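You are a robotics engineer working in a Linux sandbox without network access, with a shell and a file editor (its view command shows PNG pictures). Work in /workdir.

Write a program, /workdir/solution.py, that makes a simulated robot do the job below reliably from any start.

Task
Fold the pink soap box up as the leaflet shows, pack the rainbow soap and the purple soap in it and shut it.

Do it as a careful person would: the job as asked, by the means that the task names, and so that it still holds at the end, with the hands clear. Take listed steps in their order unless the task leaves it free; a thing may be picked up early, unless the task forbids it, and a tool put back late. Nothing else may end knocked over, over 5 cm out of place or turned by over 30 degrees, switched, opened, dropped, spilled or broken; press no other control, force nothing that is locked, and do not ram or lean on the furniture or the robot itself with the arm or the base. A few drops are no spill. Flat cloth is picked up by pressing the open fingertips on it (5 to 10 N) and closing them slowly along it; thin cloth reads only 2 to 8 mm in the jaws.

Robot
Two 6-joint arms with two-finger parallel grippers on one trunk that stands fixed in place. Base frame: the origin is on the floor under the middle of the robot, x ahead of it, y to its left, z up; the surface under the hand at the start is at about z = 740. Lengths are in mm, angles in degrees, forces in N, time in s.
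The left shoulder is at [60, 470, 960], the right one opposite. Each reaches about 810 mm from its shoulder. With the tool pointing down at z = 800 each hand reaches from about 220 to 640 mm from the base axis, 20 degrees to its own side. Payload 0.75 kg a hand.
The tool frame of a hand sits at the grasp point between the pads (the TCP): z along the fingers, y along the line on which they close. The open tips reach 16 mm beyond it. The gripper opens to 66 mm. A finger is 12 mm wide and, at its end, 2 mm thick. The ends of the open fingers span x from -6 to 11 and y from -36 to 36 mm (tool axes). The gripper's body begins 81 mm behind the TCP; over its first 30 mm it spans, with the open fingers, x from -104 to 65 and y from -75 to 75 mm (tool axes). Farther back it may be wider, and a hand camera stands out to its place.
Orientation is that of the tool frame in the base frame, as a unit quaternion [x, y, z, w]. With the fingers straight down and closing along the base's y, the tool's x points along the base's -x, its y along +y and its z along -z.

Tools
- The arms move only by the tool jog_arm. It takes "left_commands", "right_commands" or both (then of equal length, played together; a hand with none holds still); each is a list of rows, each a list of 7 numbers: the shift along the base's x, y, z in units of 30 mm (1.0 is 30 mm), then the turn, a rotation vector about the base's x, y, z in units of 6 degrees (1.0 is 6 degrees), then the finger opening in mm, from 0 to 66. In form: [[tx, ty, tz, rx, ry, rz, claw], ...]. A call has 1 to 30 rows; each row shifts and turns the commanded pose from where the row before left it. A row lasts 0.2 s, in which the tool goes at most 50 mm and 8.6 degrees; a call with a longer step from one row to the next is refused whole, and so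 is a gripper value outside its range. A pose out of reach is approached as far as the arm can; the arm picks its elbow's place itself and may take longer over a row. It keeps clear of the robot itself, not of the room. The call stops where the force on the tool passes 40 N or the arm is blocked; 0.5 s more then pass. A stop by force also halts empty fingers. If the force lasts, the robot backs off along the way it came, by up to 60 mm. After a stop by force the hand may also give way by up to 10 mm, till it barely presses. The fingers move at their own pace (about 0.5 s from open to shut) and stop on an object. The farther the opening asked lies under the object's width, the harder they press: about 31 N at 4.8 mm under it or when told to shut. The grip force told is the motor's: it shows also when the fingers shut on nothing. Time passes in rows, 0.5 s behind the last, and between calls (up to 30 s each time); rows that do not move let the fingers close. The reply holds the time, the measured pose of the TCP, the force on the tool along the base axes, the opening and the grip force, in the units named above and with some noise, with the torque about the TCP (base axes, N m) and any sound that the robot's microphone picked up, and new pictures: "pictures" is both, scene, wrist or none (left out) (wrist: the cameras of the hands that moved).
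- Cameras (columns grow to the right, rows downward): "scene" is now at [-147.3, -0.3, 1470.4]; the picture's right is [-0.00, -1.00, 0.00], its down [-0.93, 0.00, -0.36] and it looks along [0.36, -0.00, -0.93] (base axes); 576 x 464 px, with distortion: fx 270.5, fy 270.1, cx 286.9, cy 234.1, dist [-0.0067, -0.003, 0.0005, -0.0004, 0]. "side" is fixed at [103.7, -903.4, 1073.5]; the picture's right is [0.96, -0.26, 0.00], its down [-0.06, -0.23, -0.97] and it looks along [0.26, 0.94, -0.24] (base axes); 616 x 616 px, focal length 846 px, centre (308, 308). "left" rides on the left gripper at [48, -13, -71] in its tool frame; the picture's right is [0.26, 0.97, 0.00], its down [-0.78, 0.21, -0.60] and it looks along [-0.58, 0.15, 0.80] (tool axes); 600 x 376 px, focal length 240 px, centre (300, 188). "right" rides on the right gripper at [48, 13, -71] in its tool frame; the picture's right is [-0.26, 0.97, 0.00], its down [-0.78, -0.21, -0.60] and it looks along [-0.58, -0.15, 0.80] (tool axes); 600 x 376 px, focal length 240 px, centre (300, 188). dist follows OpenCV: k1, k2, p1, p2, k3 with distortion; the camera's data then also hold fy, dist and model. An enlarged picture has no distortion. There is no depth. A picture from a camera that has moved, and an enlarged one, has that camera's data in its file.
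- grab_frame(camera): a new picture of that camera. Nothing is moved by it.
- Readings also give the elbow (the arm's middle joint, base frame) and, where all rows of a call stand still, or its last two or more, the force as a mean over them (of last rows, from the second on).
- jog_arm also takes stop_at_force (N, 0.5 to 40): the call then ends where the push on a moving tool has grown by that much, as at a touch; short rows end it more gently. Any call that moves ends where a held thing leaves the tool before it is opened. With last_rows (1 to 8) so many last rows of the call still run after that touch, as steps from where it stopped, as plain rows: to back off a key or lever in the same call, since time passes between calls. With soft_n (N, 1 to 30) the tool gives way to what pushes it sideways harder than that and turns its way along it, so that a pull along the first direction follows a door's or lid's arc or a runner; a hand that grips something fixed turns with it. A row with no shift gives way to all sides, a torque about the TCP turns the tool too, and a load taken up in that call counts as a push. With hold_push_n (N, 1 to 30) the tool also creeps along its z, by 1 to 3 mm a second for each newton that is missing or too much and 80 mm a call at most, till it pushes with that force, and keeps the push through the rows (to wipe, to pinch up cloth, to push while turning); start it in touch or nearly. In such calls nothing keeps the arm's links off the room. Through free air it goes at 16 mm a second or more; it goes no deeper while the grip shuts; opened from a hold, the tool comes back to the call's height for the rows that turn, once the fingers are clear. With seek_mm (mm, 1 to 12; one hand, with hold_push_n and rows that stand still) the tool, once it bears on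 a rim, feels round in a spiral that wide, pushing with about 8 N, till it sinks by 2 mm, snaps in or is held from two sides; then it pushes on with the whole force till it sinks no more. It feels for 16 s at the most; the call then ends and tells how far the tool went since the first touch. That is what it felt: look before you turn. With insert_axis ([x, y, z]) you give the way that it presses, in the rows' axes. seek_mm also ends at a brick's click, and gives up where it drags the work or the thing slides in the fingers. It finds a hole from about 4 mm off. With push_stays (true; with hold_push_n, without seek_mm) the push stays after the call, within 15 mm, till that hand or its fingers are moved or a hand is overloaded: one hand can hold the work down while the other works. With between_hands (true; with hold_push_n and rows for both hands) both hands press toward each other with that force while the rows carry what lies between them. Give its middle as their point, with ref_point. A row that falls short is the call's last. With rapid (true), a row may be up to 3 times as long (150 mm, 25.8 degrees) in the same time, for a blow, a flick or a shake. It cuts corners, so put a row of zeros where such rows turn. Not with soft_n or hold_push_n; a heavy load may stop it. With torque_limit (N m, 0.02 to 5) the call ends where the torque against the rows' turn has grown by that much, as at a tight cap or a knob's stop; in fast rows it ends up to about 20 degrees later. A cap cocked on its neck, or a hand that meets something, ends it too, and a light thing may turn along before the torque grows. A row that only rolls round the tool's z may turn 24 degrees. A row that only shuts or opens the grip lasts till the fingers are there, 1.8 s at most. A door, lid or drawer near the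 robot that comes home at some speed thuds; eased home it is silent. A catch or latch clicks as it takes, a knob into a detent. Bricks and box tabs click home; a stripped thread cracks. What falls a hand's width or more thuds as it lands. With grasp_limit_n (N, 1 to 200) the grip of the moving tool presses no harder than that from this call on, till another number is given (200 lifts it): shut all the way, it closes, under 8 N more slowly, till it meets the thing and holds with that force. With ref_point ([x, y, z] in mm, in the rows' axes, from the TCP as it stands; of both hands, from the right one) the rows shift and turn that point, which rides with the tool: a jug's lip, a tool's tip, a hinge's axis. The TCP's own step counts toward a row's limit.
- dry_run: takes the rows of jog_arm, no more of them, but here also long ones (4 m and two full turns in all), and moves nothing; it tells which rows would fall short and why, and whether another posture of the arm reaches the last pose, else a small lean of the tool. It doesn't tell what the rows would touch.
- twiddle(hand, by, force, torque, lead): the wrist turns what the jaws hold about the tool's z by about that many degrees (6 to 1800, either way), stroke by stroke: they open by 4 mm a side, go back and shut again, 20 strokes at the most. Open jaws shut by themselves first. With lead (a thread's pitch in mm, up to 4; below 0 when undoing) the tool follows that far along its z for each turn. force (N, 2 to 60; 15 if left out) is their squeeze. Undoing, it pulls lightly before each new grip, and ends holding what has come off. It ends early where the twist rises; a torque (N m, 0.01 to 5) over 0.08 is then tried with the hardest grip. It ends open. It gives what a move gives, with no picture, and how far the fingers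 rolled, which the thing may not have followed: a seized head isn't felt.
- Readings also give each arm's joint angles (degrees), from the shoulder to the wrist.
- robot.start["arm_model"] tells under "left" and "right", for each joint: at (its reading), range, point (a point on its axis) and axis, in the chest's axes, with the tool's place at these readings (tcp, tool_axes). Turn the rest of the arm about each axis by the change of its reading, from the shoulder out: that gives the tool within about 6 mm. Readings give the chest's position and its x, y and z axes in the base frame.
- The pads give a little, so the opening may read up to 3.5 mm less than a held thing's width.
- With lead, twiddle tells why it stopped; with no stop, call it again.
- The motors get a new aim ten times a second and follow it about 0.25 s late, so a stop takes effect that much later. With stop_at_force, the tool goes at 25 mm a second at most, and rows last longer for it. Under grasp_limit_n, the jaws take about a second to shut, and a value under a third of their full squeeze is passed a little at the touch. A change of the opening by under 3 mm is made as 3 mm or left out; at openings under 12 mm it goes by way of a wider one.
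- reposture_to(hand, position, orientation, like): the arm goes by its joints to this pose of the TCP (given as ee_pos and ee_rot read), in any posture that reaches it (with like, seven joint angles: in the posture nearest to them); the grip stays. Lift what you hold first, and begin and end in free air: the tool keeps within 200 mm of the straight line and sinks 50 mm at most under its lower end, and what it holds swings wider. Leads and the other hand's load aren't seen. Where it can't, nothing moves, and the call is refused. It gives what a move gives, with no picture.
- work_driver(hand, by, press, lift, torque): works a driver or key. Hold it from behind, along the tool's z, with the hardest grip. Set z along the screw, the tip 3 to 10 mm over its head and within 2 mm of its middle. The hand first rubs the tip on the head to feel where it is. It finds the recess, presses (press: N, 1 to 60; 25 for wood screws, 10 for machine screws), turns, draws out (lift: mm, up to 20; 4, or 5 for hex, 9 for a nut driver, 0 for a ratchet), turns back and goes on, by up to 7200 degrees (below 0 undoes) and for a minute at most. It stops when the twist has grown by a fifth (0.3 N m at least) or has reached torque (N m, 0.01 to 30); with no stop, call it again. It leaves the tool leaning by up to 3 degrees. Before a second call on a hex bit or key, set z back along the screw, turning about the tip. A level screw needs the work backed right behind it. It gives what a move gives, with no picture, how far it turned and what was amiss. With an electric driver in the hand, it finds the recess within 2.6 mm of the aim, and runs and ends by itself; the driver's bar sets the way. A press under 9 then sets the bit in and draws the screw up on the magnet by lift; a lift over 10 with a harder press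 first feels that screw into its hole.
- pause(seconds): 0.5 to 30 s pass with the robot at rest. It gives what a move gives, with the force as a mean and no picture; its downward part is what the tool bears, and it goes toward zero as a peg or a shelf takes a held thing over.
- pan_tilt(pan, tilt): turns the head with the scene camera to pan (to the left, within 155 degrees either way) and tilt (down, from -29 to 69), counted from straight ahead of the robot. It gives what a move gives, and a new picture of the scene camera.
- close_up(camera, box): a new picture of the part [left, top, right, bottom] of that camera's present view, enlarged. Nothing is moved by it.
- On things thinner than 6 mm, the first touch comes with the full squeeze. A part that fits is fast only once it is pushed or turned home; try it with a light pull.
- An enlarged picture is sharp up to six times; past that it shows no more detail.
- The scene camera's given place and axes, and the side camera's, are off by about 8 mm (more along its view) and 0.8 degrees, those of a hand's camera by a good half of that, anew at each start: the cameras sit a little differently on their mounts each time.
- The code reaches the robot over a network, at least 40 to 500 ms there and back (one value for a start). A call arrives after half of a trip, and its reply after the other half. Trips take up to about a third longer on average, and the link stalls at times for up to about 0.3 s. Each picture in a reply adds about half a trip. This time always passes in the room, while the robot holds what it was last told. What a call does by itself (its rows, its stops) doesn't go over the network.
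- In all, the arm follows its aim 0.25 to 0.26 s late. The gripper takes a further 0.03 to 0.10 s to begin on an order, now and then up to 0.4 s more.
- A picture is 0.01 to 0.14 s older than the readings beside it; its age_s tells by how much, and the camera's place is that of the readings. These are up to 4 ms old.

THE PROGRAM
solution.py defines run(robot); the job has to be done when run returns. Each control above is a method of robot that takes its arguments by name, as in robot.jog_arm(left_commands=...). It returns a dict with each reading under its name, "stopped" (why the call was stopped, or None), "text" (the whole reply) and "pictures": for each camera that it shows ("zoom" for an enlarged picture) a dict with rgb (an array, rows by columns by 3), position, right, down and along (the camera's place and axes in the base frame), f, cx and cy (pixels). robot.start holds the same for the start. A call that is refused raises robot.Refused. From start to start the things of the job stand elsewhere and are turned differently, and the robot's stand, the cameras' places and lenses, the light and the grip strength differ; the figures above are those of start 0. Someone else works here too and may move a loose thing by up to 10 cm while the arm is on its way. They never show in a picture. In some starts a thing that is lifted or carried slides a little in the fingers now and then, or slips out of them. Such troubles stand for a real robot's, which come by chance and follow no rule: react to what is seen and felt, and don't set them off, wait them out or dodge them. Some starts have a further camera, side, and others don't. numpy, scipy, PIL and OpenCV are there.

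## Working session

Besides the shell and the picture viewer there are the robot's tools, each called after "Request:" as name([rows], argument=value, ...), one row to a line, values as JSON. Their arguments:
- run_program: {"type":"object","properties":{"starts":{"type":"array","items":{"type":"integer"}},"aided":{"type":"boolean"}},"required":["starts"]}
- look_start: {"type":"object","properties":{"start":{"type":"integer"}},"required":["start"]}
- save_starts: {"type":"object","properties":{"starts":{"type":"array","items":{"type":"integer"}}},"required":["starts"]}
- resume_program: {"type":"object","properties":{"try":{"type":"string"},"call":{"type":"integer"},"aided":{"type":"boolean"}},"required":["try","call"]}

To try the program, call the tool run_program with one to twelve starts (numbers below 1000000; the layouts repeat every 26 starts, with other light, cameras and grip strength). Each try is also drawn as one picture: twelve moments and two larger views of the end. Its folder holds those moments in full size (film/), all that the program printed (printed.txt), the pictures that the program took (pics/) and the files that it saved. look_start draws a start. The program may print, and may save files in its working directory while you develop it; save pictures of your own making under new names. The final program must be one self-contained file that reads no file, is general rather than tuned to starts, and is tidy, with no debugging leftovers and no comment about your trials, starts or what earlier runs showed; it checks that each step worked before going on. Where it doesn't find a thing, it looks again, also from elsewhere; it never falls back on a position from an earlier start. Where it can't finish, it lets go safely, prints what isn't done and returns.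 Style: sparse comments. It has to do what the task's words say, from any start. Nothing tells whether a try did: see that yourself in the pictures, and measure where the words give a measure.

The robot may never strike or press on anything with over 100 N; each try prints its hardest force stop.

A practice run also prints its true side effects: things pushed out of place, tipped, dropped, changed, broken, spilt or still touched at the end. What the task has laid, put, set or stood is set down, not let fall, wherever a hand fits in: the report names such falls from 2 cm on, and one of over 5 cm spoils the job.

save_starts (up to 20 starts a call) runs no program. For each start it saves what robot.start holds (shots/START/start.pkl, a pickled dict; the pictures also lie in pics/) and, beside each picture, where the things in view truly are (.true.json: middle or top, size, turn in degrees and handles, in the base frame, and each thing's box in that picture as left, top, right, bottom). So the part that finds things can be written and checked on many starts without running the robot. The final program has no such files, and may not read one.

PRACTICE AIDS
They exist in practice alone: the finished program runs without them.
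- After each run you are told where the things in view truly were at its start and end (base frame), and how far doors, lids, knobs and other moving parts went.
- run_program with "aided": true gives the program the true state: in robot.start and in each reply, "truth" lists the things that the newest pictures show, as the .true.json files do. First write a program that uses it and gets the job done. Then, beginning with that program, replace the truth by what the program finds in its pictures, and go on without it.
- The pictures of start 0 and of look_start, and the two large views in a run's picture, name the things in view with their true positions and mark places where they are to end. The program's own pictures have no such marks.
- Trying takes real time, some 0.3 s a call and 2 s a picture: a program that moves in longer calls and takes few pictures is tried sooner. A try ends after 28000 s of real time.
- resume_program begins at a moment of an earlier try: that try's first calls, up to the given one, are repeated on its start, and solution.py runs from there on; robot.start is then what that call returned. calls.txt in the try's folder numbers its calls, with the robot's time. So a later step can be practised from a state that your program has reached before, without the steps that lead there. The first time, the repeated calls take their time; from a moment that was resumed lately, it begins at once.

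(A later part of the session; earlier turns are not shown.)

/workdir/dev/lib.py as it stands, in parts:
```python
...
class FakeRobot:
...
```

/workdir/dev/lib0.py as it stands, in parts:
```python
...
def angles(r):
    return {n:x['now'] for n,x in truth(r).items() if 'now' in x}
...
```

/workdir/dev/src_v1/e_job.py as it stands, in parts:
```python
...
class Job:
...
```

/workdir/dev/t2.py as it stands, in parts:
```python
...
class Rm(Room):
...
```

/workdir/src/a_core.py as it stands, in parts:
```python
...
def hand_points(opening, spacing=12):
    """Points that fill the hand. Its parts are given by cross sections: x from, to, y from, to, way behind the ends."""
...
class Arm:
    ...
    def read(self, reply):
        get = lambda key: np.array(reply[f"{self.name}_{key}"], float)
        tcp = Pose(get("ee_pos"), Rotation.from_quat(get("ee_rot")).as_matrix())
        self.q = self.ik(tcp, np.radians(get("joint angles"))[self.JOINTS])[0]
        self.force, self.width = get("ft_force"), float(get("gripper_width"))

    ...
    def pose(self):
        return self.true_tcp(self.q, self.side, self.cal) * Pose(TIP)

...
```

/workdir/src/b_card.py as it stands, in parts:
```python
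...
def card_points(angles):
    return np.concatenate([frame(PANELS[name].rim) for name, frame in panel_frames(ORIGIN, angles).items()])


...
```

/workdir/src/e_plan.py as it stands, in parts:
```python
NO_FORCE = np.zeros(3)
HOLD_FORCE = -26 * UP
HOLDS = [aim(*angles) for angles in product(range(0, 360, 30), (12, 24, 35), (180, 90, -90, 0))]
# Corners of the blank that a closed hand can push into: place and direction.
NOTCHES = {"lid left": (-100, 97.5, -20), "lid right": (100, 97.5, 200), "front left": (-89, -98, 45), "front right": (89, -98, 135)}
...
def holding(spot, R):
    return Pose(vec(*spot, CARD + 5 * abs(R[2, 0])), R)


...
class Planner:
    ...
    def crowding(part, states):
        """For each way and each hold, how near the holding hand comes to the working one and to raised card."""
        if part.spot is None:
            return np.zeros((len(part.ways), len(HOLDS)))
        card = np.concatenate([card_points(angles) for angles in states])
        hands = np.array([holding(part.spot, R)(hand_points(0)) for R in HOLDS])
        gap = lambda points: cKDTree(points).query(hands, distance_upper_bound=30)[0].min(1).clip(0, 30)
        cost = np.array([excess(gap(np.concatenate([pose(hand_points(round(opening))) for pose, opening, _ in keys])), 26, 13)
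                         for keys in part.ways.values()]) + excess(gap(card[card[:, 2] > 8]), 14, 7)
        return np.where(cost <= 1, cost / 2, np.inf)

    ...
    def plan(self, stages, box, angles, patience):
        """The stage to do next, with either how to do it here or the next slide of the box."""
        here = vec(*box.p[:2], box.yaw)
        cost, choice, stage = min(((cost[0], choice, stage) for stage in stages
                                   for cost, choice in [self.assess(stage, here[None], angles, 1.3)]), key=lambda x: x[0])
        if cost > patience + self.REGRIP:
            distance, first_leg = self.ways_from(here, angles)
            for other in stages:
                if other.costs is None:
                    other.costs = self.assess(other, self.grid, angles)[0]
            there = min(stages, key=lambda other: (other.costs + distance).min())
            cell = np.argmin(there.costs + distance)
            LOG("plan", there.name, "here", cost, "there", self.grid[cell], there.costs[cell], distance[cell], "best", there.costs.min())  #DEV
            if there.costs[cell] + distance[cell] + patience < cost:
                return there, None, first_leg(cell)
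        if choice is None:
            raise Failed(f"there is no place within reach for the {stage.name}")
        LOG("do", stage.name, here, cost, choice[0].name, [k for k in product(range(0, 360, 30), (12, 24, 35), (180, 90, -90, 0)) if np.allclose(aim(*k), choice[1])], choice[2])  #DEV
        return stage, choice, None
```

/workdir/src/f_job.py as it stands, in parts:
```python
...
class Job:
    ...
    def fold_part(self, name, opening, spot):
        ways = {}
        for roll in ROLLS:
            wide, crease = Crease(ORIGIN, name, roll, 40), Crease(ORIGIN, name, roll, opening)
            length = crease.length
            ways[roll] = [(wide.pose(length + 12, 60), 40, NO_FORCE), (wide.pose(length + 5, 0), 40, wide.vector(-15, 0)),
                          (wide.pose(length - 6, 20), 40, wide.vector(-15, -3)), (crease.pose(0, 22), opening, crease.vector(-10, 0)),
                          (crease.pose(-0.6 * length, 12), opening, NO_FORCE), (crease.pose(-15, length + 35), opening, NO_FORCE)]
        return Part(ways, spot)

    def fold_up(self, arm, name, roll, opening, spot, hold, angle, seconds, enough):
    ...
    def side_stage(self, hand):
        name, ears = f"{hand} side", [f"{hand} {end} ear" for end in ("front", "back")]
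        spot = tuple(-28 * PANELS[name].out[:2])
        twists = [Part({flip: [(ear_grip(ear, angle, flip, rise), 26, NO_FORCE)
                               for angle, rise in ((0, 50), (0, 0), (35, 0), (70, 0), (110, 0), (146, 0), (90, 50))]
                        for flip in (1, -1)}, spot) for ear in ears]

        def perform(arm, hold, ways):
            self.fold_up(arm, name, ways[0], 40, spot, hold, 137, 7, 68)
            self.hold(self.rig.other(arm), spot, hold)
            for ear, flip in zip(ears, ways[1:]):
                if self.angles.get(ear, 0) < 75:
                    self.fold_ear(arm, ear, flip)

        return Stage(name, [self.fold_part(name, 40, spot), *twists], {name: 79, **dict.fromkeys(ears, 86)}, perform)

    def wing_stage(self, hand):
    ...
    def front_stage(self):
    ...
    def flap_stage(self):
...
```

```bash
cd /workdir && cat src/c_vision.py src/d_calib.py; sed -n 286,298p src/f_job.py
```

```text
def sample(image, uv):
    uv = uv.astype(np.float32)
    return cv2.remap(image.astype(np.float32), uv[..., 0], uv[..., 1], cv2.INTER_LINEAR, borderValue=(np.nan,) * 4)


def chroma(rgb):
    r, g, b = np.moveaxis(np.log(rgb + 8), -1, 0)
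    return r + b - 2 * g, r - b


class View:
    """A picture, white-balanced by the table's grey."""

    def __init__(self, picture, grey=None):
        self.rgb, self.f = picture["rgb"], picture["f"]
        self.centre = vec(picture["cx"], picture["cy"]) - 0.5
        axes = np.stack([picture["right"], picture["down"], picture["along"]], 1)
        self.pose = Pose(picture["position"], Rotation.from_matrix(axes).as_matrix())
        smooth = cv2.GaussianBlur(self.rgb * np.float32(1 if grey is None else 150 / grey), (0, 0), 0.7)
        self.light = smooth.mean(2)
        self.red = smooth[..., 0] + smooth[..., 2] - 2 * smooth[..., 1]
        self.magenta, self.warm = chroma(cv2.blur(smooth, (3, 3)))
        self.pink = (self.magenta > 0.15) & (self.warm > 0.03) & (self.light > 35)
        self.card = np.where(self.pink, 1.0, np.where(self.light < 70, 0.0, -1.0))

    def pixels(self, local):
        return self.centre + self.f * local[..., :2] / np.maximum(local[..., 2:], 1)

    def project(self, points):
        return self.pixels(self.pose.inv()(points))

    def from_above(self, image, plane, x, y):
        """The picture as it falls on a grid in a plane."""
        return sample(image, self.project(plane(np.stack([*np.meshgrid(x, y, indexing="ij"), 0 * np.outer(x, y)], -1))))

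    def grey_at(self, points):
        uv = self.project(points)[None]
        usable = sample(self.card, uv)[0] < -0.5
        return np.median(sample(self.rgb, uv)[0][usable], 0) if usable.any() else None


def finger_corners(view, light, mount):
    """The two end corners of each open finger, from a picture with a light ground behind them."""
    found = []
    for y in (-33, 33):
        uv = view.pixels(mount.inv()(TIP + [[5, y, 0], [-5, y, 0], [0, y, -16]]))
        u, v = uv[:2].mean(0).astype(int) - 50
        patch = cv2.resize(light[v:v + 100, u:u + 100], None, fx=4, fy=4, interpolation=cv2.INTER_CUBIC)
        dark, bright = np.percentile(patch, [5, 65])
        _, labels, stats, _ = cv2.connectedComponentsWithStats((patch < dark + 0.45 * (bright - dark)).astype(np.uint8))
        points = (np.argwhere(labels == 1 + stats[1:, 4].argmax())[:, ::-1] + 0.5) / 4 - 0.5 + (u, v)
        along = unit(uv[0] - uv[1])
        out = vec(along[1], -along[0])
        out *= np.sign(out @ (uv[0] - uv[2]))
        for direction in (out + 0.9 * along, out - 0.3 * along):
            reach = points @ direction
            found.append(points[reach > reach.max() - 0.25].mean(0))
    return np.array(found)


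def faces(view, frames):
    """The same frames, each raised to the face that the camera sees."""
    return {name: frame * Pose((0, 0, CARD * (frame.inv()(view.pose.p)[2] > CARD / 2))) for name, frame in frames.items()}


def fill(shape, polygons):
    mask = np.zeros(shape, np.uint8)
    for polygon in polygons:
        if len(polygon) > 2:
            cv2.fillPoly(mask, [np.round(polygon * 16).astype(np.int32)], 1, shift=4)
    return mask


def silhouette(view, box, angles):
    to_camera = view.pose.inv()
    rims = [(to_camera * face)(PANELS[name].rim) for name, face in faces(view, panel_frames(box, angles)).items()]
    return fill(view.light.shape, [view.pixels(rim[rim[:, 2] > 15]) for rim in rims]) > 0


def likeliest_angle(view, box, angles, name, candidates):
    """The crease's angle that best explains where the picture is pink. Ties go to the angle expected."""
    expected = angles.get(name, 0)
    return max(candidates, key=lambda a: view.card[silhouette(view, box, {**angles, name: a})].sum() - 4 * abs(a - expected))


def find_box(view, angles, near, cell=3.0):
    """Rough pose of the box in an overview, by its outline; dark parts may hide it."""
    x, y, half = np.arange(0, 800, cell), np.arange(-600, 600, cell), int(250 / cell)
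    top = np.pad(np.nan_to_num(view.from_above(view.card, flat_pose(0, 0, 0), x, y)), half)
    best = (0.0, None)
    for yaw in range(-180, 180, 3):
        polygons = []
        for name, face in faces(view, panel_frames(flat_pose(*near, yaw), angles)).items():
            rays = face(PANELS[name].rim) - view.pose.p
            on_table = view.pose.p + rays * (TABLE - view.pose.p[2]) / rays[:, 2:]
            polygons.append((on_table[:, :2] - near)[:, ::-1] / cell + half)
        shape = fill((2 * half + 1,) * 2, polygons).astype(np.float32)
        match = cv2.matchTemplate(top, 2 * shape - cv2.dilate(shape, np.ones((9, 9))), cv2.TM_CCORR) / shape.sum()
        i, j = np.unravel_index(match.argmax(), match.shape)
        if match[i, j] > best[0]:
            best = (match[i, j], flat_pose(x[i], y[j], yaw))
    LOG("find_box", best[0], best[1] and (*best[1].p[:2], best[1].yaw))  #DEV
    if best[0] < 0.3:
        raise Failed("the box isn't seen")
    return best[1]


def match_edges(view, box, angles, reach):
    """Searches across the model's outline for where the card ends.

    Gives for each point found its panel, its place in the flat blank, its pixel and the outline's normal there.
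    """
    frames, to_camera, parts = panel_frames(box, angles), view.pose.inv(), []
    for index, (name, face) in enumerate(faces(view, frames).items()):
        point, along, outward = PANELS[name].edges.swapaxes(0, 1)
        seen = [(to_camera * face)(p) for p in (point, point + 0.1 * along, point + 0.1 * outward)]
        parts.append(np.c_[np.full(len(point), index), frames[name].inv()(face(point)), seen[0][:, 2],
                           np.hstack([view.pixels(p) for p in seen])])
    panel, flat, depth, uv, ahead, beyond = np.split(np.concatenate(parts), [1, 4, 5, 7, 9], 1)
    normal = (ahead - uv)[:, ::-1] * (-1, 1) / (np.linalg.norm(ahead - uv, axis=1, keepdims=True) + 1e-9)
    normal *= np.sign(((beyond - uv) * normal).sum(1, keepdims=True))
    covered = sample(silhouette(view, box, angles), uv[:, None] + normal[:, None] * vec(3, 6)[:, None]).max(1)
    steps = np.arange(-reach - 6, reach + 6.1, 0.5)
    line = uv[:, None] + normal[:, None] * steps[:, None]
    red, light, pink = (sample(image, line) for image in (view.red, view.light, view.pink))
    drop = red[:, 10:-14] - red[:, 14:-10] + 0.3 * np.maximum(light[:, 10:-14] - light[:, 14:-10], 0)
    clean = (pink[:, 6:-18] > 0.5) & (pink[:, 24:] < 0.5) & (light[:, 24:] > 0.45 * light[:, 6:-18])
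    drop = np.where(clean & np.isfinite(drop), drop, 0)
    i, j = np.arange(len(uv)), drop.argmax(1).clip(1, drop.shape[1] - 2)
    before, peak, after = drop[i, j - 1], drop[i, j], drop[i, j + 1]
    shift = steps[12:-12][j] + 0.5 * np.clip((after - before) / (2 * (2 * peak - before - after) + 1e-6), -0.5, 0.5)
    valid = (peak > 8) & (depth[:, 0] > 20) & (covered < 0.5)
    return panel[valid, 0].astype(int), flat[valid], (uv + normal * shift[:, None])[valid], normal[valid]


def fit_box(view, guess, angles, spread, loose=(), reaches=(30, 20, 12, 8, 5, 3, 3)):
    """Refines the pose and the bent creases. Gives both, the number of edge points that agree, and their information."""
    creases = [name for name in PANELS if angles.get(name) or name in loose]
    moved_by = np.array([[hangs_on(name, crease) for crease in creases] for name in PANELS])
    spread = np.r_[spread[:3], np.radians(np.r_[spread[3:], [12 if name in loose else 2 for name in creases]])]
    box, bends, to_camera = guess, np.zeros(len(creases)), view.pose.inv()
    bent = lambda: {name: angles.get(name, 0) + bend for name, bend in zip(creases, np.degrees(bends))}
    for reach in reaches:
        panel, flat, seen, normal = match_edges(view, box, bent(), reach)
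        if len(panel) < 15:
            return guess, angles, 0, None
        for _ in range(3):
            frames = panel_frames(box, bent())
            R, p = np.array([f.R for f in frames.values()]), np.array([f.p for f in frames.values()])
            world = np.einsum("nij,nj->ni", R[panel], flat) + p[panel]
            local = to_camera(world)
            error = ((view.pixels(local) - seen) * normal).sum(1)
            slope = view.f / local[:, 2:] * np.c_[normal, -(normal * local[:, :2]).sum(1) / local[:, 2]] @ view.pose.R.T
            swings = [np.cross(world - frames[name](PANELS[name].crease), slope) @ frames[name].R @ PANELS[name].axis
                      * moved_by[panel, k] for k, name in enumerate(creases)]
            J = np.column_stack([slope, np.cross(world - box.p, slope), *swings])
            weight = 1 / (1 + (error / max(0.6, reach / 5)) ** 2) / max(1, reach / 4) ** 2
            information = J.T @ (J * weight[:, None])
            step = -np.linalg.solve(information + np.diag(spread ** -2),
                                    J.T @ (weight * error) + np.r_[guess.to(box), bends] / spread ** 2)
            box, bends = box.step(step[:6]), bends + step[6:]
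    return box, bent(), int((np.abs(error) < 1).sum()), information


def soap_print(name, cell):
    """The colours of a soap's top."""
    x, y = np.meshgrid(*[np.arange(-int(size / cell), int(size / cell) + 1) * cell for size in SOAP[:2] / 2], indexing="ij")
    if name == "purple soap":
        rgb = np.where(np.abs(x)[..., None] < 15.5, (205, 200, 175), (135, 85, 175))
    else:
        colours = vec((105, 55, 150), (45, 80, 170), (60, 135, 70), (220, 190, 50), (220, 120, 40), (190, 50, 45), (210,) * 3)
        ring = np.digitize(np.hypot(x, y + 13.5), (8, 11.7, 15.4, 19.1, 22.8, 26.5))
        rgb = colours[np.where(y > -13.5, ring, 6)]
    return np.dstack(chroma(cv2.GaussianBlur(rgb.astype(np.float32), (0, 0), 1.2 / cell)))


def find_soap(view, name, near, span):
    """Pose of the middle of a soap's top, searched in the plane of a pose; None if it isn't there."""
    colours = np.dstack([view.magenta, view.warm]) * (view.light > 45)[..., None]
    for cell, span, turns in ((2.5, span, range(0, 360, 10)), (0.8, 6, range(-8, 9))):
        template, results = soap_print(name, cell), []
        places = np.arange(-span, span + cell, cell)
        x, y = (places[0] + (np.arange(len(places) + size - 1) - size // 2) * cell for size in template.shape[:2])
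        for angle in turns:
            plane = near * Pose((0, 0, 0), turn(UP, angle))
            misfit = cv2.matchTemplate(np.nan_to_num(view.from_above(colours, plane, x, y)), template, cv2.TM_SQDIFF)
            i, j = np.unravel_index(misfit.argmin(), misfit.shape)
            results.append((misfit[i, j] / (template ** 2).sum(), plane * Pose((places[i], places[j], 0))))
        misfit, near = min(results, key=lambda result: result[0])
    LOG("soap", name, round(100 * misfit), near.p, near.yaw)  #DEV
    return near if misfit < 0.5 else None


class Room:
    """Distances to the robot's platform, to low things like the board and to tall ones like the leaflet."""

    CELL, PLATFORM, TABLE_EDGE = 4.0, (172, 830), 235

    def __init__(self, view, box, angles, soaps):
        x, y = np.arange(0, 800, self.CELL), np.arange(-700, 700, self.CELL)
        top = lambda image: np.nan_to_num(view.from_above(image, flat_pose(0, 0, 0), x, y))
        grown = lambda mask, by: ndimage.distance_transform_edt(~mask) * self.CELL < by
        shade = cv2.GaussianBlur(np.log(view.light + 8), (0, 0), 1)
        edges = top(np.hypot(*np.gradient(shade))) > 0.03
        low = (top(view.warm) > 0.2) & (top(view.magenta) < 0.05)
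        for soap in soaps:
            low |= np.hypot(x[:, None] - soap.p[0], y - soap.p[1]) < 46
        low = ndimage.binary_opening(low, np.ones((5, 5)))
        robot = ndimage.binary_opening(top(view.light) < 70, np.ones((4, 4)))
        known = grown(low | robot, 32) | grown(top(silhouette(view, box, angles)) > 0.5, 20)
        tall = edges & (x[:, None] > 330) & ~known
        patches, _ = ndimage.label(grown(tall, 20))
        tall &= np.bincount(patches[tall], minlength=patches.max() + 1)[patches] > 40
        tall = ~grown(~grown(tall, 60), 60) | tall | (x[:, None] > 760)
        self.low, self.tall = (ndimage.distance_transform_edt(~mask) * self.CELL for mask in (low, tall))

    def clearance(self, points):
        x, y, z = np.moveaxis(points, -1, 0)
        height, column = z - TABLE, np.clip((y + 702) / self.CELL, 0, self.low.shape[1] - 1).astype(int)
        at = lambda table, x: table[np.clip(x / self.CELL + 0.5, 0, len(table) - 1).astype(int), column]
        platform = np.where(height > 12, np.maximum(x - self.PLATFORM[0], z - self.PLATFORM[1]), np.inf)
        leaning_back = at(self.tall, x - 0.4 * height)
        return np.minimum(np.minimum(np.maximum(at(self.low, x), height - 30), leaning_back), platform)


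def viewpoint(arm, point, R):
    """A pose from which the hand's camera sees the point clear of the fingers, or None."""
    p = point - R @ (vec(45, 0, -87) + 230 * unit((-0.35, 0, 1)))
    p = np.clip(p, (270, -np.inf, TABLE + 90), (450, np.inf, np.inf)) + np.outer(np.arange(0, 250, 10), (0, arm.sign, 0))
    q = arm.postures(p, np.tile(R, (len(p), 1, 1)))[0]
    usable = (q[:, 2] > 28) & (q[:, 2] < 150) & (q[:, 4] > 18) & (q[:, 4] < 120) & (np.abs(q[:, 5]) < 160)
    return Pose(p[usable.argmax()], R) if usable.any() else None


def calibrate(rig, blank):
    """Fits joint zeros and camera mounts of both arms to pictures of the blank. Gives the blank's pose."""
    shots, fingers = [], []
    table = [(x, y, TABLE) for x in range(260, 540, 10) for y in range(-100, 450, 10)]
    for arm in rig.arms:
        s, views, arm.cal = arm.sign, [], Arm.CAL_MEAN.copy()
        for heading, lean, roll in ((50, 5, 0), (90, 35, 0), (90, 40, 80), (100, 20, 30), (10, 30, 0),
                                    (10, 35, -70), (50, 40, -80), (60, 10, 50)):
            pose = viewpoint(arm, blank((0, 20, 0)), aim(-s * heading, lean, -s * roll))
            if pose is None:
                continue
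            rig.travel(arm, pose, claw=66)
            if rig.grey.get(arm.name) is None:
                rig.grey[arm.name] = rig.grab(arm).grey_at(table)
            view = rig.grab(arm)
            views.append(view)
            found, _, count, information = fit_box(view, blank, {}, vec(20, 20, 10, 4, 4, 5),
                                                   reaches=(45, 30, 20, 12, 8, 5, 3, 3))
            LOG("shot", arm.name, count, found.p - blank.p, view.grey_at(table))  #DEV
            if count > 90:
                spread = np.linalg.inv(information + 1e-4 * np.eye(6)) * 0.4 ** 2
                spread += np.diag(np.r_[[0.7] * 3, np.radians([0.15] * 3)] ** 2)
                shots.append((arm, arm.q, arm.side, arm.mount(view), view.pose.inv() * found,
                              np.linalg.cholesky(np.linalg.inv(spread)).T))
        if sum(shot[0] is arm for shot in shots) < 3:
            raise Failed(f"the {arm.name} camera doesn't see the blank well")
        ground = np.percentile([view.light for view in views], 80, axis=0)
        fingers.append((view, arm.mount(view), finger_corners(view, ground, arm.mount(view))))
        rig.park(arm)
    corners = TIP + [[x, y, 0] for y in (-33, 33) for x in (5, -5)]

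    def unpack(x):
        cals = [Arm.CAL_MEAN + Arm.CAL_SD * part for part in np.split(x[3:], 2)]
        return flat_pose(blank.p[0] + x[0], blank.p[1] + x[1], blank.yaw + x[2] / 3), dict(zip(rig.arms, cals))

    def errors(x):
        pose, cals = unpack(x)
        parts = [weight @ pose.to(arm.camera(mount, q, side, cals[arm]) * seen)
                 for arm, q, side, mount, seen, weight in shots]
        for cal, (view, mount, seen) in zip(cals.values(), fingers):
            camera = mount.step(np.r_[cal[14:17], np.radians(cal[17:])])
            parts.append((view.pixels(camera.inv()(corners)) - seen).ravel() / 0.5)
        return np.concatenate(parts + [x[3:]])

    fit = least_squares(errors, np.zeros(3 + 2 * len(Arm.CAL_SD)), loss="soft_l1", f_scale=2.5)
    pose, cals = unpack(fit.x)
    for arm in rig.arms:
        arm.cal = cals[arm]
    LOG("calib", len(shots), fit.cost, pose.p, pose.yaw, [a.cal for a in rig.arms], fit.fun[6 * len(shots):][:16])  #DEV
    return pose
        def perform(arm, hold, ways):
            self.set_to(arm, curls[ways[0]][0][0], 30, spots[0], hold)
            self.curl(arm, front(self.box, ways[0]))
            self.hold(self.rig.other(arm), spots[1], hold)
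            self.roll_in(arm, front(self.box, ways[1]))
            self.angles.update(result)
            self.locate(arm)

        return Stage("front wall", [Part(curls, spots[0]), Part(rolls, spots[1])], result, perform)

    def curl(self, arm, crease):
        """Raises the front wall and bends its two further creases over."""
        rig = self.rig
```

```bash
cd /workdir && cat dev/harness.py dev/build.py dev/lib.py dev/t2.py dev/last.sh dev/mont.py dev/s1.py
```

```text
import pickle, base64, traceback
np.set_printoptions(precision=1, suppress=True, linewidth=200)
_LOG = []
class Proxy:
    def __init__(s, robot, n):
        s._r, s.n, s.start, s.Refused, s.truth, s.t = robot, n, robot.start, robot.Refused, {}, 0
        s.note(robot.start)
    def note(s, r):
        t = r.get('truth'); t = t['things'] if isinstance(t, dict) else t
        s.t = r.get('t', s.t)
        if t and r.get('pictures'): s.truth = {x['name'].replace('pink soap box ', ''): x for x in t}
    def __getattr__(s, name):
        def call(**k):
            s.n += 1
            r = getattr(s._r, name)(**k); s.note(r); s.last = r
            if name == 'jog_arm' and any(w in r['text'] for w in ('short', 'itself', 'reach', 'clear')): LOG('TEXT', [l[:200] for l in r['text'].split('\n') if not l.startswith(('left_','right_','t:','chest','head'))][:3])
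            return r
        return call
PX = None
def fmt(a):
    if isinstance(a, (float, np.floating)): return f'{a:.1f}'
    if isinstance(a, (list, tuple)): return '[' + ' '.join(map(fmt, a)) + ']'
    if isinstance(a, dict): return '{' + ' '.join(f'{k}:{fmt(v)}' for k, v in a.items()) + '}'
    return str(a)
def LOG(*a):
    with open('log.txt', 'a') as f: f.write(f'#{PX.n} ' + ' '.join(map(fmt, a)) + '\n')
def short(n): return ''.join(w[0] for w in n.split()).upper() if n not in ('lid',) else 'LID'
def TRUTH(tag='', cam=None):
    if cam: PX.grab_frame(camera=cam)
    T = PX.truth; b = T.get('pink soap box')
    LOG(tag, 'T', {short(n): x['now'] for n, x in T.items() if abs(x.get('now', 0) - SEEN.get(n, 0)) > 0.9}, b and [*b['centre'], b['yaw'], b['tilt']])
    SEEN.update({n: x['now'] for n, x in T.items() if abs(x.get('now', 0) - SEEN.get(n, 0)) > 0.9})
SEEN = {}
def ZOOM(cam, P, half):
    c = CAMS[cam]; v = View(c); u = v.project(np.array(P, float)); r = v.f * half / v.pose.inv()(P)[2]
    H, W = c['rgb'].shape[:2]; a = H / W; u = np.clip(u, [r, r * a], [W - r, H - r * a])
    return PX.close_up(camera=cam, box=[float(u[0] - r), float(u[1] - r * a), float(u[0] + r), float(u[1] + r * a)])
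CAMS = {}
def enc(o):
    if isinstance(o, Pose): return ('Pose', o.p, o.R)
    if isinstance(o, Arm): return ('Arm', o.name)
    if isinstance(o, dict): return {k: enc(v) for k, v in o.items()}
    if isinstance(o, list): return [enc(v) for v in o]
    return o
def dec(o, rig=None):
    if isinstance(o, tuple) and o and isinstance(o[0], str) and o[0] == 'Pose': return Pose(o[1], o[2])
    if isinstance(o, tuple) and o and isinstance(o[0], str) and o[0] == 'Arm': return getattr(rig, o[1])
    if isinstance(o, dict): return {k: dec(v, rig) for k, v in o.items()}
    if isinstance(o, list): return [dec(v, rig) for v in o]
    return o
def CHECK(name, job):
    rig = job.rig
    cams = {k: {**v, 'rgb': v['rgb'].shape} for k, v in CAMS.items()}
    pickle.dump((PX.n, [enc(a.__dict__) for a in rig.arms], enc({k: v for k, v in job.__dict__.items() if k != 'rig'}), cams), open(f'ck_{name}.pkl', 'wb'))
    LOG('checkpoint', name, 't', PX.t)
def run(robot):
    global PX
    if RESUME:
        n, arms, state, cams = pickle.loads(base64.b64decode(RESUME))
        PX = Proxy(robot, n); rig = Rig.__new__(Rig); rig.robot = PX
        rig.left, rig.right = rig.arms = [Arm.__new__(Arm), Arm.__new__(Arm)]
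        for a, d in zip(rig.arms, arms): a.strain = np.zeros(6); a.__dict__.update(dec(d))
        CAMS.update({k: {**v, 'rgb': np.zeros(v['rgb'], np.uint8)} for k, v in cams.items()})
        job = Job(rig); job.__dict__.update(dec(state, rig))
    else:
        PX = Proxy(robot, 0); job = Job(Rig(PX)); CAMS.update({k: v for k, v in robot.start['pictures'].items() if k in ('side', 'scene')})
    try:
        experiment(job)
    except Exception:
        LOG(traceback.format_exc()[-900:]); print('EXC')
def ang(n, cam='left'):
    if cam: PX.grab_frame(camera=cam)
    return PX.truth.get(n, {}).get('now', -99)
def TIPZOOM(arm, finger, half=45):
    mount = Pose([48, -13 * arm.sign, -71], np.array([[.26 * arm.sign, .97, 0], [-.78, .21 * arm.sign, -.6], [-.58, .15 * arm.sign, .8]]).T)
    l = mount.inv()(TIP + finger); u = vec(300, 188) + 240 * l[:2] / l[2]
    return PX.close_up(camera=arm.name, box=[float(u[0] - half), float(u[1] - half * .63), float(u[0] + half), float(u[1] + half * .63)])
import sys,glob,base64,pickle,os
src=''.join(open(f).read() for f in sorted(glob.glob('/workdir/src/*.py')))
if 'class Job' not in src: src+='\n\nclass Job:\n    def __init__(s,rig): s.rig=rig\n'
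ck=open(sys.argv[2],'rb').read() if len(sys.argv)>2 else b''
open('/workdir/solution.py','w').write(src+open('/workdir/dev/harness.py').read()+open(sys.argv[1]).read()+f'\nRESUME={base64.b64encode(ck)!r}\n')
compile(open('/workdir/solution.py').read(),'s','exec')
if ck: print('resume call',pickle.loads(ck)[0])
import glob,pickle,json,time,sys
exec(''.join(open(f).read() for f in sorted(glob.glob('/workdir/src/*.py'))))
np.set_printoptions(precision=1,suppress=True,linewidth=200)
def fmt(a):
    if isinstance(a,(float,np.floating)):return f'{a:.2f}' if abs(a)<1 else f'{a:.1f}'
    if isinstance(a,(list,tuple)):return '['+' '.join(map(fmt,a))+']'
    if isinstance(a,dict):return '{'+' '.join(f'{k}:{fmt(v)}' for k,v in a.items())+'}'
    return str(a)
QUIET=False
def LOG(*a):
    if not QUIET:print(' '.join(map(fmt,a)))
def TRUTH(*a):pass
def load(f):
    d=json.load(open(f[:-4]+'.json'));d['rgb']=cv2.imread(f)[...,::-1].copy();return d
def truth(s):
    T={}
    for f in glob.glob(f'/workdir/shots/{s}/pics/*.true.json'):
        d=json.load(open(f))
        for x in (d['things'] if isinstance(d,dict) else d): T[x['name']]=x
    return T
class FakeRobot:
    def __init__(s,n=9):s.start=pickle.load(open(f'/workdir/shots/{n}/start.pkl','rb'))
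def balanced(pic):
    return View(pic,View(pic).grey_at([(x, y, TABLE) for x in range(260, 560, 10) for y in range(-300, 560, 10)]))
exec(open('/workdir/dev/lib.py').read())
class Rm(Room):
    def __init__(s,n):
        T=truth(n);x,y=np.arange(0,800,4.),np.arange(-700,700,4.);P=np.stack(np.meshgrid(x,y,indexing='ij'),-1)
        a,b=T['rainbow soap'],T['purple soap'];c=(vec(*a['centre'])+b['centre'])[:2]/2;Rr=turn(UP,a['yaw']-4)[:2,:2]
        l=np.abs((P-c)@Rr);low=(l[...,0]<62)&(l[...,1]<102)
        lx,ly,lyaw=LEAF[n];l=(P-(lx,ly))@turn(UP,lyaw)[:2,:2];tall=(np.abs(l[...,0])<205)&(l[...,1]>0)|(x[:,None]>760)
        s.low,s.tall=(ndimage.distance_transform_edt(~m)*4 for m in(low,tall))
        s.soaps={k:Pose((*T[k]['centre'][:2],767),turn(UP,T[k]['yaw'])) for k in SOAP_PLACES}
# middle of the leaflet's front edge, read off the top views
LEAF={0:(555,65,-86),1:(565,325,-103),2:(597,190,-88),3:(610,300,-95),4:(600,330,-95),5:(612,280,-86),6:(585,195,-77),7:(660,60,-85),8:(655,110,-90),9:(638,-50,-94),10:(648,270,-87),11:(605,0,-83),12:(690,215,-77),13:(552,140,-90),14:(610,-100,-103),15:(620,60,-104),16:(610,135,-75),17:(640,150,-103),18:(630,-50,-86),19:(620,-80,-97),20:(632,70,-90),21:(625,15,-94),22:(618,240,-97),23:(640,160,-103),24:(635,255,-77),25:(622,90,-90)}
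def sim(n):
    job=Job(FakeRobot(n));job.rig.room=Rm(n);job.soaps=job.rig.room.soaps;t=truth(n)['pink soap box'];job.box=flat_pose(*t['centre'][:2],t['yaw'])
    hands='left','right';out=[];t0=time.time()
    for group in (lambda: map(job.side_stage, hands), lambda: [job.front_stage()], lambda: map(job.wing_stage, hands),lambda: [job.flap_stage()], lambda: [job.packing_stage()]):
        while stages:=[s for s in group() if s.name not in job.done]:
            for k in range(8):
                try:stage,choice,slide=job.planner.plan(stages,job.box,job.angles,.05*k)
                except Failed as e:print(n,*out,'FAILED',e);return
                if choice:break
                LOG('slide',slide[0].label,len(slide[1]));job.box=slide[1][-1]
            c=job.planner.assess(stage,vec(*job.box.p[:2],job.box.yaw)[None],job.angles,1.3)[0][0]
            out.append(f"{'>'*k}{''.join(w[0] for w in stage.name.split())}:{choice[0].name[0].upper()}({job.box.p[0]:.0f},{job.box.p[1]:.0f},{job.box.yaw:.0f}){c:.2f}")
            job.done.append(stage.name);job.angles.update(stage.result)
    print(n,*out,f'{time.time()-t0:.0f}s',flush=True)
if __name__=='__main__':
    QUIET=len(sys.argv)>2
    for n in map(int,sys.argv[1:]):sim(n)
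d=$(ls -d /workdir/runs/* | tail -1); echo $d; cat $d/log.txt
import sys,cv2,numpy as np
def mont(files,cols,scale=1.0,labels=None):
    ims=[cv2.imread(f) if isinstance(f,str) else f for f in files]
    ims=[cv2.resize(i,None,fx=scale,fy=scale,interpolation=cv2.INTER_AREA if scale<1 else cv2.INTER_CUBIC) for i in ims]
    h=max(i.shape[0] for i in ims);w=max(i.shape[1] for i in ims)
    rows=(len(ims)+cols-1)//cols
    o=np.zeros((rows*h,cols*w,3),np.uint8)
    for k,i in enumerate(ims):
        r,c=divmod(k,cols); o[r*h:r*h+i.shape[0],c*w:c*w+i.shape[1]]=i
        l=labels[k] if labels else (files[k].split('/')[-1][:-4] if isinstance(files[k],str) else str(k))
        cv2.putText(o,l,(c*w+3,r*h+14),0,0.45,(0,255,255),1)
    return o
if __name__=='__main__':
    cv2.imwrite(sys.argv[1],mont(sys.argv[4:],int(sys.argv[2]),float(sys.argv[3])))
def experiment(job):
    rig=job.rig
    for arm in rig.arms:
        rig.travel(arm,Pose([380,470*arm.sign,950],aim(0,10)))
    v=View(PX.pan_tilt(pan=0,tilt=53)['pictures']['scene'])
    uv=v.project([[x,y,TABLE] for x in(200,720) for y in(-430,480)])
    LOG(uv,PX.last['text'][-300:])
    r=PX.close_up(camera='scene',box=[*map(float,uv.min(0)),*map(float,uv.max(0))])
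    LOG(r['pictures']['zoom']['rgb'].shape,r['text'][:200])
```

```bash
cd /workdir && cat > dev/t3.py <<'E'
exec(open('/workdir/dev/t2.py').read().split("if __name__")[0])
job=Job(FakeRobot(9));job.rig.room=Rm(9);job.soaps=job.rig.room.soaps
s=job.side_stage('right');job.angles.update(s.result)
s=job.side_stage('left')
states=job.angles,{**job.angles,**s.result}
K=list(product(range(0, 360, 30), (12, 24, 35), (180, 90, -90, 0)))
P=job.planner
for part in s.parts:
    card = np.concatenate([card_points(angles) for angles in states])
    hands = np.array([holding(part.spot, R)(hand_points(0)) for R in HOLDS])
    gap = lambda points: cKDTree(points).query(hands, distance_upper_bound=60)[0].min(1).clip(0, 60)
    g=gap(card[card[:,2]>8])
    gh=[gap(np.concatenate([pose(hand_points(round(opening))) for pose, opening, _ in keys])) for keys in part.ways.values()]
    if part is s.parts[0]: G=[g]
    G+=gh
G=np.array(G).T
for k,g in zip(K,G):
    if min(g[0],max(g[1:3]),max(g[3:5]),max(g[5:]))>4: print(k,g)
E
python3 dev/t3.py
```

```text
(180, 35, 180) [ 9.4 14.5 14.5 43.8 45.4 43.8 45.4]
```

```bash
cd /workdir && cat >> dev/t3.py <<'E'
print()
for k,g in zip(K,G):
    if k[0] in(180,150,90,120): print(k,g)
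E
python3 dev/t3.py; cat dev/x10.py; grep -n "def hold" -A14 dev/src_v1/*.py | head -60; grep -n "def side" -A30 dev/src_v1/*.py | head -70
```

```text
(180, 35, 180) [ 9.4 14.5 14.5 43.8 45.4 43.8 45.4]

(90, 12, 180) [20.   0.8  1.4  1.1  1.1  3.2  3.3]
(90, 12, 90) [20.7  1.3  1.4  1.2  1.9  1.2  1.9]
(90, 12, -90) [21.1  0.8  1.   0.6  0.6  1.   0.6]
(90, 12, 0) [21.4  0.7  0.4  0.9  1.4  2.9  2.5]
(90, 24, 180) [9.  0.9 1.3 1.7 2.  4.7 4.7]
(90, 24, 90) [ 8.2  0.8  1.   1.2  1.2 12.9 12.9]
(90, 24, -90) [9.3 0.9 0.9 0.4 0.9 1.2 1.2]
(90, 24, 0) [10.3  1.   0.5  1.5  1.8  1.4  3.4]
(90, 35, 180) [ 5.   1.7  1.1  1.4  1.4 22.7 22.5]
(90, 35, 90) [ 2.5  1.6  1.2  2.7  4.2 20.6 28.1]
(90, 35, -90) [ 3.3  1.4  0.8  0.4  0.6 10.4  1.2]
(90, 35, 0) [ 3.4  3.   0.8  1.3  1.9  0.6 12.3]
(120, 12, 180) [23.9  1.1  1.1  1.9  2.1 10.5 10.5]
(120, 12, 90) [26.2  0.3  0.3  1.5  2.1  4.4  2.6]
(120, 12, -90) [25.9  0.5  1.7  1.   0.7  2.9  3. ]
(120, 12, 0) [25.4  0.4  0.4  2.1  1.4  1.1  1.2]
(120, 24, 180) [12.1  2.6  3.1  3.3  3.3 25.8 25.8]
(120, 24, 90) [13.4  2.8  2.   6.7  6.7 16.1 16. ]
(120, 24, -90) [12.9  0.9  2.2  1.6  1.4 15.5  9.7]
(120, 24, 0) [14.   2.   1.4  1.5  1.5  1.5  5.4]
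(120, 35, 180) [ 2.2  2.1  4.   7.3  7.3 35.5 41.8]
(120, 35, 90) [ 4.5  1.8  2.1 17.7 17.7 23.6 31.7]
(120, 35, -90) [ 2.6  1.   0.5  2.2  2.2 22.  30.3]
(120, 35, 0) [ 3.5  1.   2.   2.3  4.6  2.  18.9]
(150, 12, 180) [19.2  2.5  2.2  5.8  5.8 16.4 14.7]
(150, 12, 90) [19.8  1.1  0.4  7.3  8.2  3.6  0.8]
(150, 12, -90) [18.8  1.3  1.4  3.6  1.9  1.5  1.5]
(150, 12, 0) [20.2  0.6  0.3  1.7  1.8  0.5  0.5]
(150, 24, 180) [ 8.4  2.4  3.5 24.3 24.3 31.8 34.9]
(150, 24, 90) [ 9.1  0.8  2.3 20.1 16.1 20.9 21.2]
(150, 24, -90) [ 8.4  1.6  1.7  9.9  9.9 20.8 21.2]
(150, 24, 0) [10.1  2.3  1.5  1.4 12.5  0.2  2.7]
(150, 35, 180) [ 3.5  5.2  5.2 34.1 34.1 45.8 53. ]
(150, 35, 90) [ 3.3  2.4  3.5 24.3 30.  32.3 39.9]
(150, 35, -90) [ 4.3  3.6  2.4 21.  27.5 32.3 39.9]
(150, 35, 0) [ 1.8  2.3  2.1  3.  20.7  4.8 26.5]
(180, 12, 180) [27.9  1.   1.   9.   9.   9.   9. ]
(180, 12, 90) [25.2  1.   1.   2.7  2.7  4.6  3.6]
(180, 12, -90) [25.2  1.   1.   4.6  3.6  2.7  2.7]
(180, 12, 0) [28.1  0.6  0.6  1.4  1.9  1.4  1.9]
(180, 24, 180) [18.2  3.6  3.6 27.7 27.7 27.7 27.7]
(180, 24, 90) [20.3  1.4  2.2 15.8 15.8 15.3 15.3]
(180, 24, -90) [20.3  2.2  1.4 15.3 15.3 15.8 15.8]
(180, 24, 0) [20.2  0.2  0.2  1.7  3.8  1.7  3.8]
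(180, 35, 180) [ 9.4 14.5 14.5 43.8 45.4 43.8 45.4]
(180, 35, 90) [ 8.4  1.9  1.9 30.5 33.7 30.2 33.7]
(180, 35, -90) [ 8.4  1.9  1.9 30.2 33.7 30.5 33.7]
(180, 35, 0) [10.7  3.4  3.4  2.1 19.3  2.1 19.3]
def experiment(job):
    rig=job.rig;L,R=rig.arms;TRUTH('','left')
    c=Crease(job.box,'front wall',0,12,90,30,76.3)
    def go(o,i):
        p,w=job.straddle(c,o,i);rig.servo(R,p,12,w,2,3)
        h=vec(0,R.width/2,0)*np.sign(c.finger[1])
        f=lambda p:vec((p-c.origin)@c.out,p[2]-740)
        LOG(o,i,'O',f(R.pose(h)),'I',f(R.pose(-h)),R.width,rig.servoed);TRUTH('','right')
        assert ang('front wall',None)<97
    p,w=job.straddle(c,(60,62),(32,80));rig.move(R,p,claw=w)
    for o,i in(((57,36),(29,56)),((42,36),(14,56)),((28,33),(0,55)),((16,29),(-12,51)),((7,24),(-21,44)),((5,22),(-23,37)),((3,20),(-23,30)),((2,17),(-21,23)),((2,12),(-20,16)),((2,9),(-19,11))):
        go(o,i)
    CHECK('wedged',job)
    for k,(mid,lam) in enumerate(((-7,0),(-6,7),(-5,14),(-4,7),(-3.5,0),(-3.5,10),(-3.5,0))):
        p,w=job.straddle(c,(mid+5*cosd(lam),9.5-5*sind(lam)),(mid-5*cosd(lam),9.5+5*sind(lam)))
        with suppress(Slipped):rig.send({R:R.rows([p],3,claw=0,load=np.zeros(3))+R.stay(2)})
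        r=PX.last;LOG(lam,R.width,r['right_grip_force'],[l for l in r['text'].split('\n') if 'sound' in l or 'click' in l],[k for k in r if 'sound' in k]);TRUTH('pinched','right')
    ZOOM('side',c.origin,90)
    rig.send({R:R.stay(3,claw=30)+R.rows([p.shifted(0,0,60)],15)});TRUTH('rest','right')
    ZOOM('side',c.origin,90)
    CHECK('rolled',job)
dev/src_v1/e_job.py:76:    def hold(self, arm, point, R, force=26):
dev/src_v1/e_job.py-77-        pose = Pose(self.box(point) + 5 * abs(R[2, 0]) * UP, R)
dev/src_v1/e_job.py-78-        self.rig.travel(arm, pose.shifted(0, 0, 70), pose.shifted(0, 0, 15), claw=0)
dev/src_v1/e_job.py-79-        self.rig.send({arm: arm.rows([pose], 4) + arm.stay(4, load=-force * UP)})
dev/src_v1/e_job.py-80-
dev/src_v1/e_job.py-81-    def let_go(self, arm, rise=70):
dev/src_v1/e_job.py-82-        pose = arm.target
dev/src_v1/e_job.py-83-        self.rig.send({arm: arm.stay(3, load=np.zeros(3)) + arm.rows([pose.shifted(0, 0, 8), pose.shifted(0, 0, rise)], 20)})
dev/src_v1/e_job.py-84-
dev/src_v1/e_job.py-85-    def pry(self, arm, crease, push, radius, angle):
dev/src_v1/e_job.py-86-        """Lifts a flat panel by friction on its cut edge and keeps it up until the crease has taken a set."""
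dev/src_v1/e_job.py-87-        rig, holder, length, low = self.rig, self.other(arm), crease.length, 2 * sind(crease.lean)
dev/src_v1/e_job.py-88-        down, height = holder.load, radius * sind(angle)
dev/src_v1/e_job.py-89-        rig.move(arm, crease.pose(length + 5, 9), speed=12, claw=crease.opening, free=True)
dev/src_v1/e_job.py-90-        rig.move(arm, crease.pose(length + 3.5, low), speed=3, load=-4 * UP)
```

```bash
cd /workdir && python3 - <<'E'
import re
p='src/e_plan.py';s=open(p).read()
s=s.replace("(12, 24, 35), (180, 90, -90, 0))]\n","(12, 22, 29, 36), (180, 90, -90, 0))]\n")
s=s.replace("product(range(0, 360, 30), (12, 24, 35), (180, 90, -90, 0)) if","product(range(0, 360, 30), (12, 22, 29, 36), (180, 90, -90, 0)) if")
s=s.replace("for pose, opening, _ in keys])), 26, 13)","for pose, opening, _ in keys])), 24, 10)").replace("8]), 14, 7)","8]), 14, 6)")
open(p,'w').write(s)
p='src/f_job.py';s=open(p).read()
s=s.replace("(crease.pose(-0.6 * length, 12), opening, NO_FORCE)","(crease.pose(-17, 15), opening, NO_FORCE)")
s=s.replace("self.fold_up(arm, name, ways[0], 40, spot, hold, 137, 7, 68)","self.fold_up(arm, name, ways[0], 26, spot, hold, 137, 7, 68)").replace("self.fold_part(name, 40, spot)","self.fold_part(name, 26, spot)")
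open(p,'w').write(s)
E
time python3 dev/t2.py 9
```

```text
plan right side here 0.43 there [360.  20. -80.] 0.37 0.21 best 0.26
do right side [322.  53. -87.] 0.43 right [[330 36 180]] [-90 1 1]
plan left side here 1.1 there [400.   0. -90.] 0.41 0.16 best 0.39
slide [right right side 1 0] 6
plan left side here 0.41 there [400.   0. -90.] 0.41 0.12 best 0.39
do left side [400.   0. -90.] 0.41 left [[180 29 180]] [-90 1 1]
plan front wall here inf there [ 420.   80. -180.] 0.13 0.27 best 0.13
slide [right right side 1 25] 11
do front wall [ 420.   80. -180.] 0.13 left [[270 36 180]] [-90 -90]
plan left lid wing here 2.1 there [ 320.  160. -130.] 0.05 0.17 best 0.05
slide [left right side 1 0] 7
do left lid wing [ 320.  160. -130.] 0.05 left [[150 36 180]] [-90]
plan right lid wing here inf there [ 260. -100. -180.] inf inf best inf
9 rs:R(322,53,-87)0.43 >ls:L(400,0,-90)0.41 >fw:L(420,80,-180)0.13 >llw:L(320,160,-130)0.05 FAILED there is no place within reach for the right lid wing
real	0m16.:00s
user	0m15.856s
sys	0m1.292s
```

```bash
cd /workdir && cat > dev/t3.py <<'E'
exec(open('/workdir/dev/t2.py').read().split("if __name__")[0])
job=Job(FakeRobot(9));job.rig.room=Rm(9);job.soaps=job.rig.room.soaps
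K=list(product(range(0, 360, 30), (12, 22,29, 36), (180, 90, -90, 0)))
for s in (job.side_stage('right'),job.side_stage('left'),job.front_stage(),job.wing_stage('left'),job.wing_stage('right'),job.flap_stage()):
    states=job.angles,{**job.angles,**s.result};G=[]
    for part in s.parts:
        card = np.concatenate([card_points(angles) for angles in states])
        hands = np.array([holding(part.spot, R)(hand_points(0)) for R in HOLDS])
        gap = lambda points: cKDTree(points).query(hands, distance_upper_bound=60)[0].min(1).clip(0, 60)
        G+=[gap(card[card[:,2]>8]),np.max([gap(np.concatenate([pose(hand_points(round(opening))) for pose, opening, _ in keys])) for keys in part.ways.values()],0)]
    G=np.array(G).T;print(s.name)
    sc=np.minimum(G[:,::2].min(1)+4,G[:,1::2].min(1))
    print(*[f'{K[i]}{G[i,::2].min():.0f}/{G[i,1::2].min():.0f}' for i in np.argsort(-sc)[:14]], (sc>10).sum())
    job.angles={**job.angles,**s.result}
E
python3 dev/t3.py; grep -n "wing" dev/*.py dev/src_v1/*.py | head -20
```

```text
right side
(0, 36, 180)60/27 (0, 29, 180)60/16 (30, 36, 180)60/15 (330, 36, 180)60/15 (0, 36, 90)60/15 (0, 36, -90)60/15 (60, 36, 180)60/8 (300, 36, 180)60/8 (30, 29, 180)60/8 (330, 29, 180)60/8 (0, 22, 180)60/7 (30, 36, -90)60/6 (330, 36, 90)60/6 (30, 36, 90)60/6 6
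left side
(180, 29, 180)14/16 (180, 36, 180)8/27 (180, 36, -90)7/15 (180, 36, 90)7/15 (210, 36, 180)4/15 (150, 36, 180)4/15 (210, 29, 180)3/8 (150, 29, 180)3/8 (180, 22, 180)20/7 (120, 36, 180)2/8 (240, 36, 180)2/8 (210, 36, -90)3/6 (150, 36, 90)3/6 (210, 36, 90)4/6 4
front wall
(270, 36, 180)28/18 (270, 29, 180)27/12 (300, 36, 180)13/12 (240, 36, 180)13/12 (210, 36, 180)1/6 (330, 36, 180)1/6 (270, 36, -90)24/5 (270, 36, 90)24/5 (300, 36, -90)10/5 (240, 36, 90)10/5 (270, 29, -90)24/4 (270, 29, 90)24/4 (240, 36, -90)9/4 (300, 36, 90)9/4 4
left lid wing
(180, 36, 180)31/35 (180, 36, 90)36/23 (180, 36, -90)45/23 (180, 29, 180)34/23 (150, 36, 180)26/23 (210, 36, 180)60/23 (240, 36, 180)60/14 (150, 36, -90)26/14 (150, 36, 90)20/14 (210, 36, -90)60/14 (210, 36, 90)60/14 (150, 29, 180)33/13 (210, 29, 180)60/13 (180, 22, 180)39/13 17
right lid wing
(0, 22, 180)9/13 (90, 36, -90)11/9 (90, 36, 180)5/9 (90, 36, 0)10/9 (0, 36, 180)4/35 (60, 36, 180)4/14 (330, 29, 180)4/13 (60, 29, 180)4/8 (30, 29, 180)4/13 (300, 29, 180)4/8 (60, 36, -90)4/11 (60, 36, 90)4/9 (0, 29, 180)4/23 (30, 36, 180)4/23 1
lid flap
(90, 22, -90)14/16 (90, 22, 90)14/16 (90, 22, 180)12/18 (30, 29, 180)9/18 (150, 29, 180)9/18 (30, 29, 0)8/17 (150, 29, 0)8/17 (120, 22, 90)8/12 (60, 22, -90)8/12 (120, 22, -90)7/12 (60, 22, 90)7/12 (90, 29, 90)7/24 (90, 29, -90)7/24 (120, 22, 180)7/13 18
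dev/lid.py:77:def wing(job,hand,B,spot,R_hold,roll,angle):
dev/lid.py:80:    C=lambda w=40:Crease(job.box,f"{hand} lid wing",4,12,roll,w)
dev/lid.py:83:    assert ang(f'{hand} lid wing',None)>70
dev/t2.py:15:    for group in (lambda: map(job.side_stage, hands), lambda: [job.front_stage()], lambda: map(job.wing_stage, hands),lambda: [job.flap_stage()], lambda: [job.packing_stage()]):
dev/t3.py:4:for s in (job.side_stage('right'),job.side_stage('left'),job.front_stage(),job.wing_stage('left'),job.wing_stage('right'),job.flap_stage()):
dev/x13.py:11:def wing(job,arm,hand,roll):
dev/x13.py:13:    C=lambda:Crease(job.box,f'{hand} lid wing',5,17,roll,62)
dev/x13.py:30:    wing(job,L,'left',-90)
dev/x13.py:31:    assert ang('left lid wing',None)>80
dev/x13.py:32:    CHECK('wing1',job)
dev/x13.py:38:    wing(job,L,'right',90)
dev/x13.py:39:    CHECK('wing2',job)
dev/x14.py:10:        C=lambda w=40:Crease(job.box,f"{arm.name} lid wing",4,12,90*s,w)
dev/x14.py:14:        assert ang(f'{arm.name} lid wing',None)>80
dev/x14.py:16:        CHECK(arm.name+'wing',job)
dev/x15.py:44:    onehand(job,L,'left lid wing',4,-90,170);truthbox(job,'left')
dev/x15.py:45:    onehand(job,L,'right lid wing',4,90,170);truthbox(job,'left')
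dev/x15.py:46:    CHECK('wings',job)
dev/x16.py:8:    C=lambda w=40,r=ROLL:Crease(job.box,"right lid wing",4,12,r,w)
dev/x16.py:12:    assert ang('right lid wing',None)>80
```

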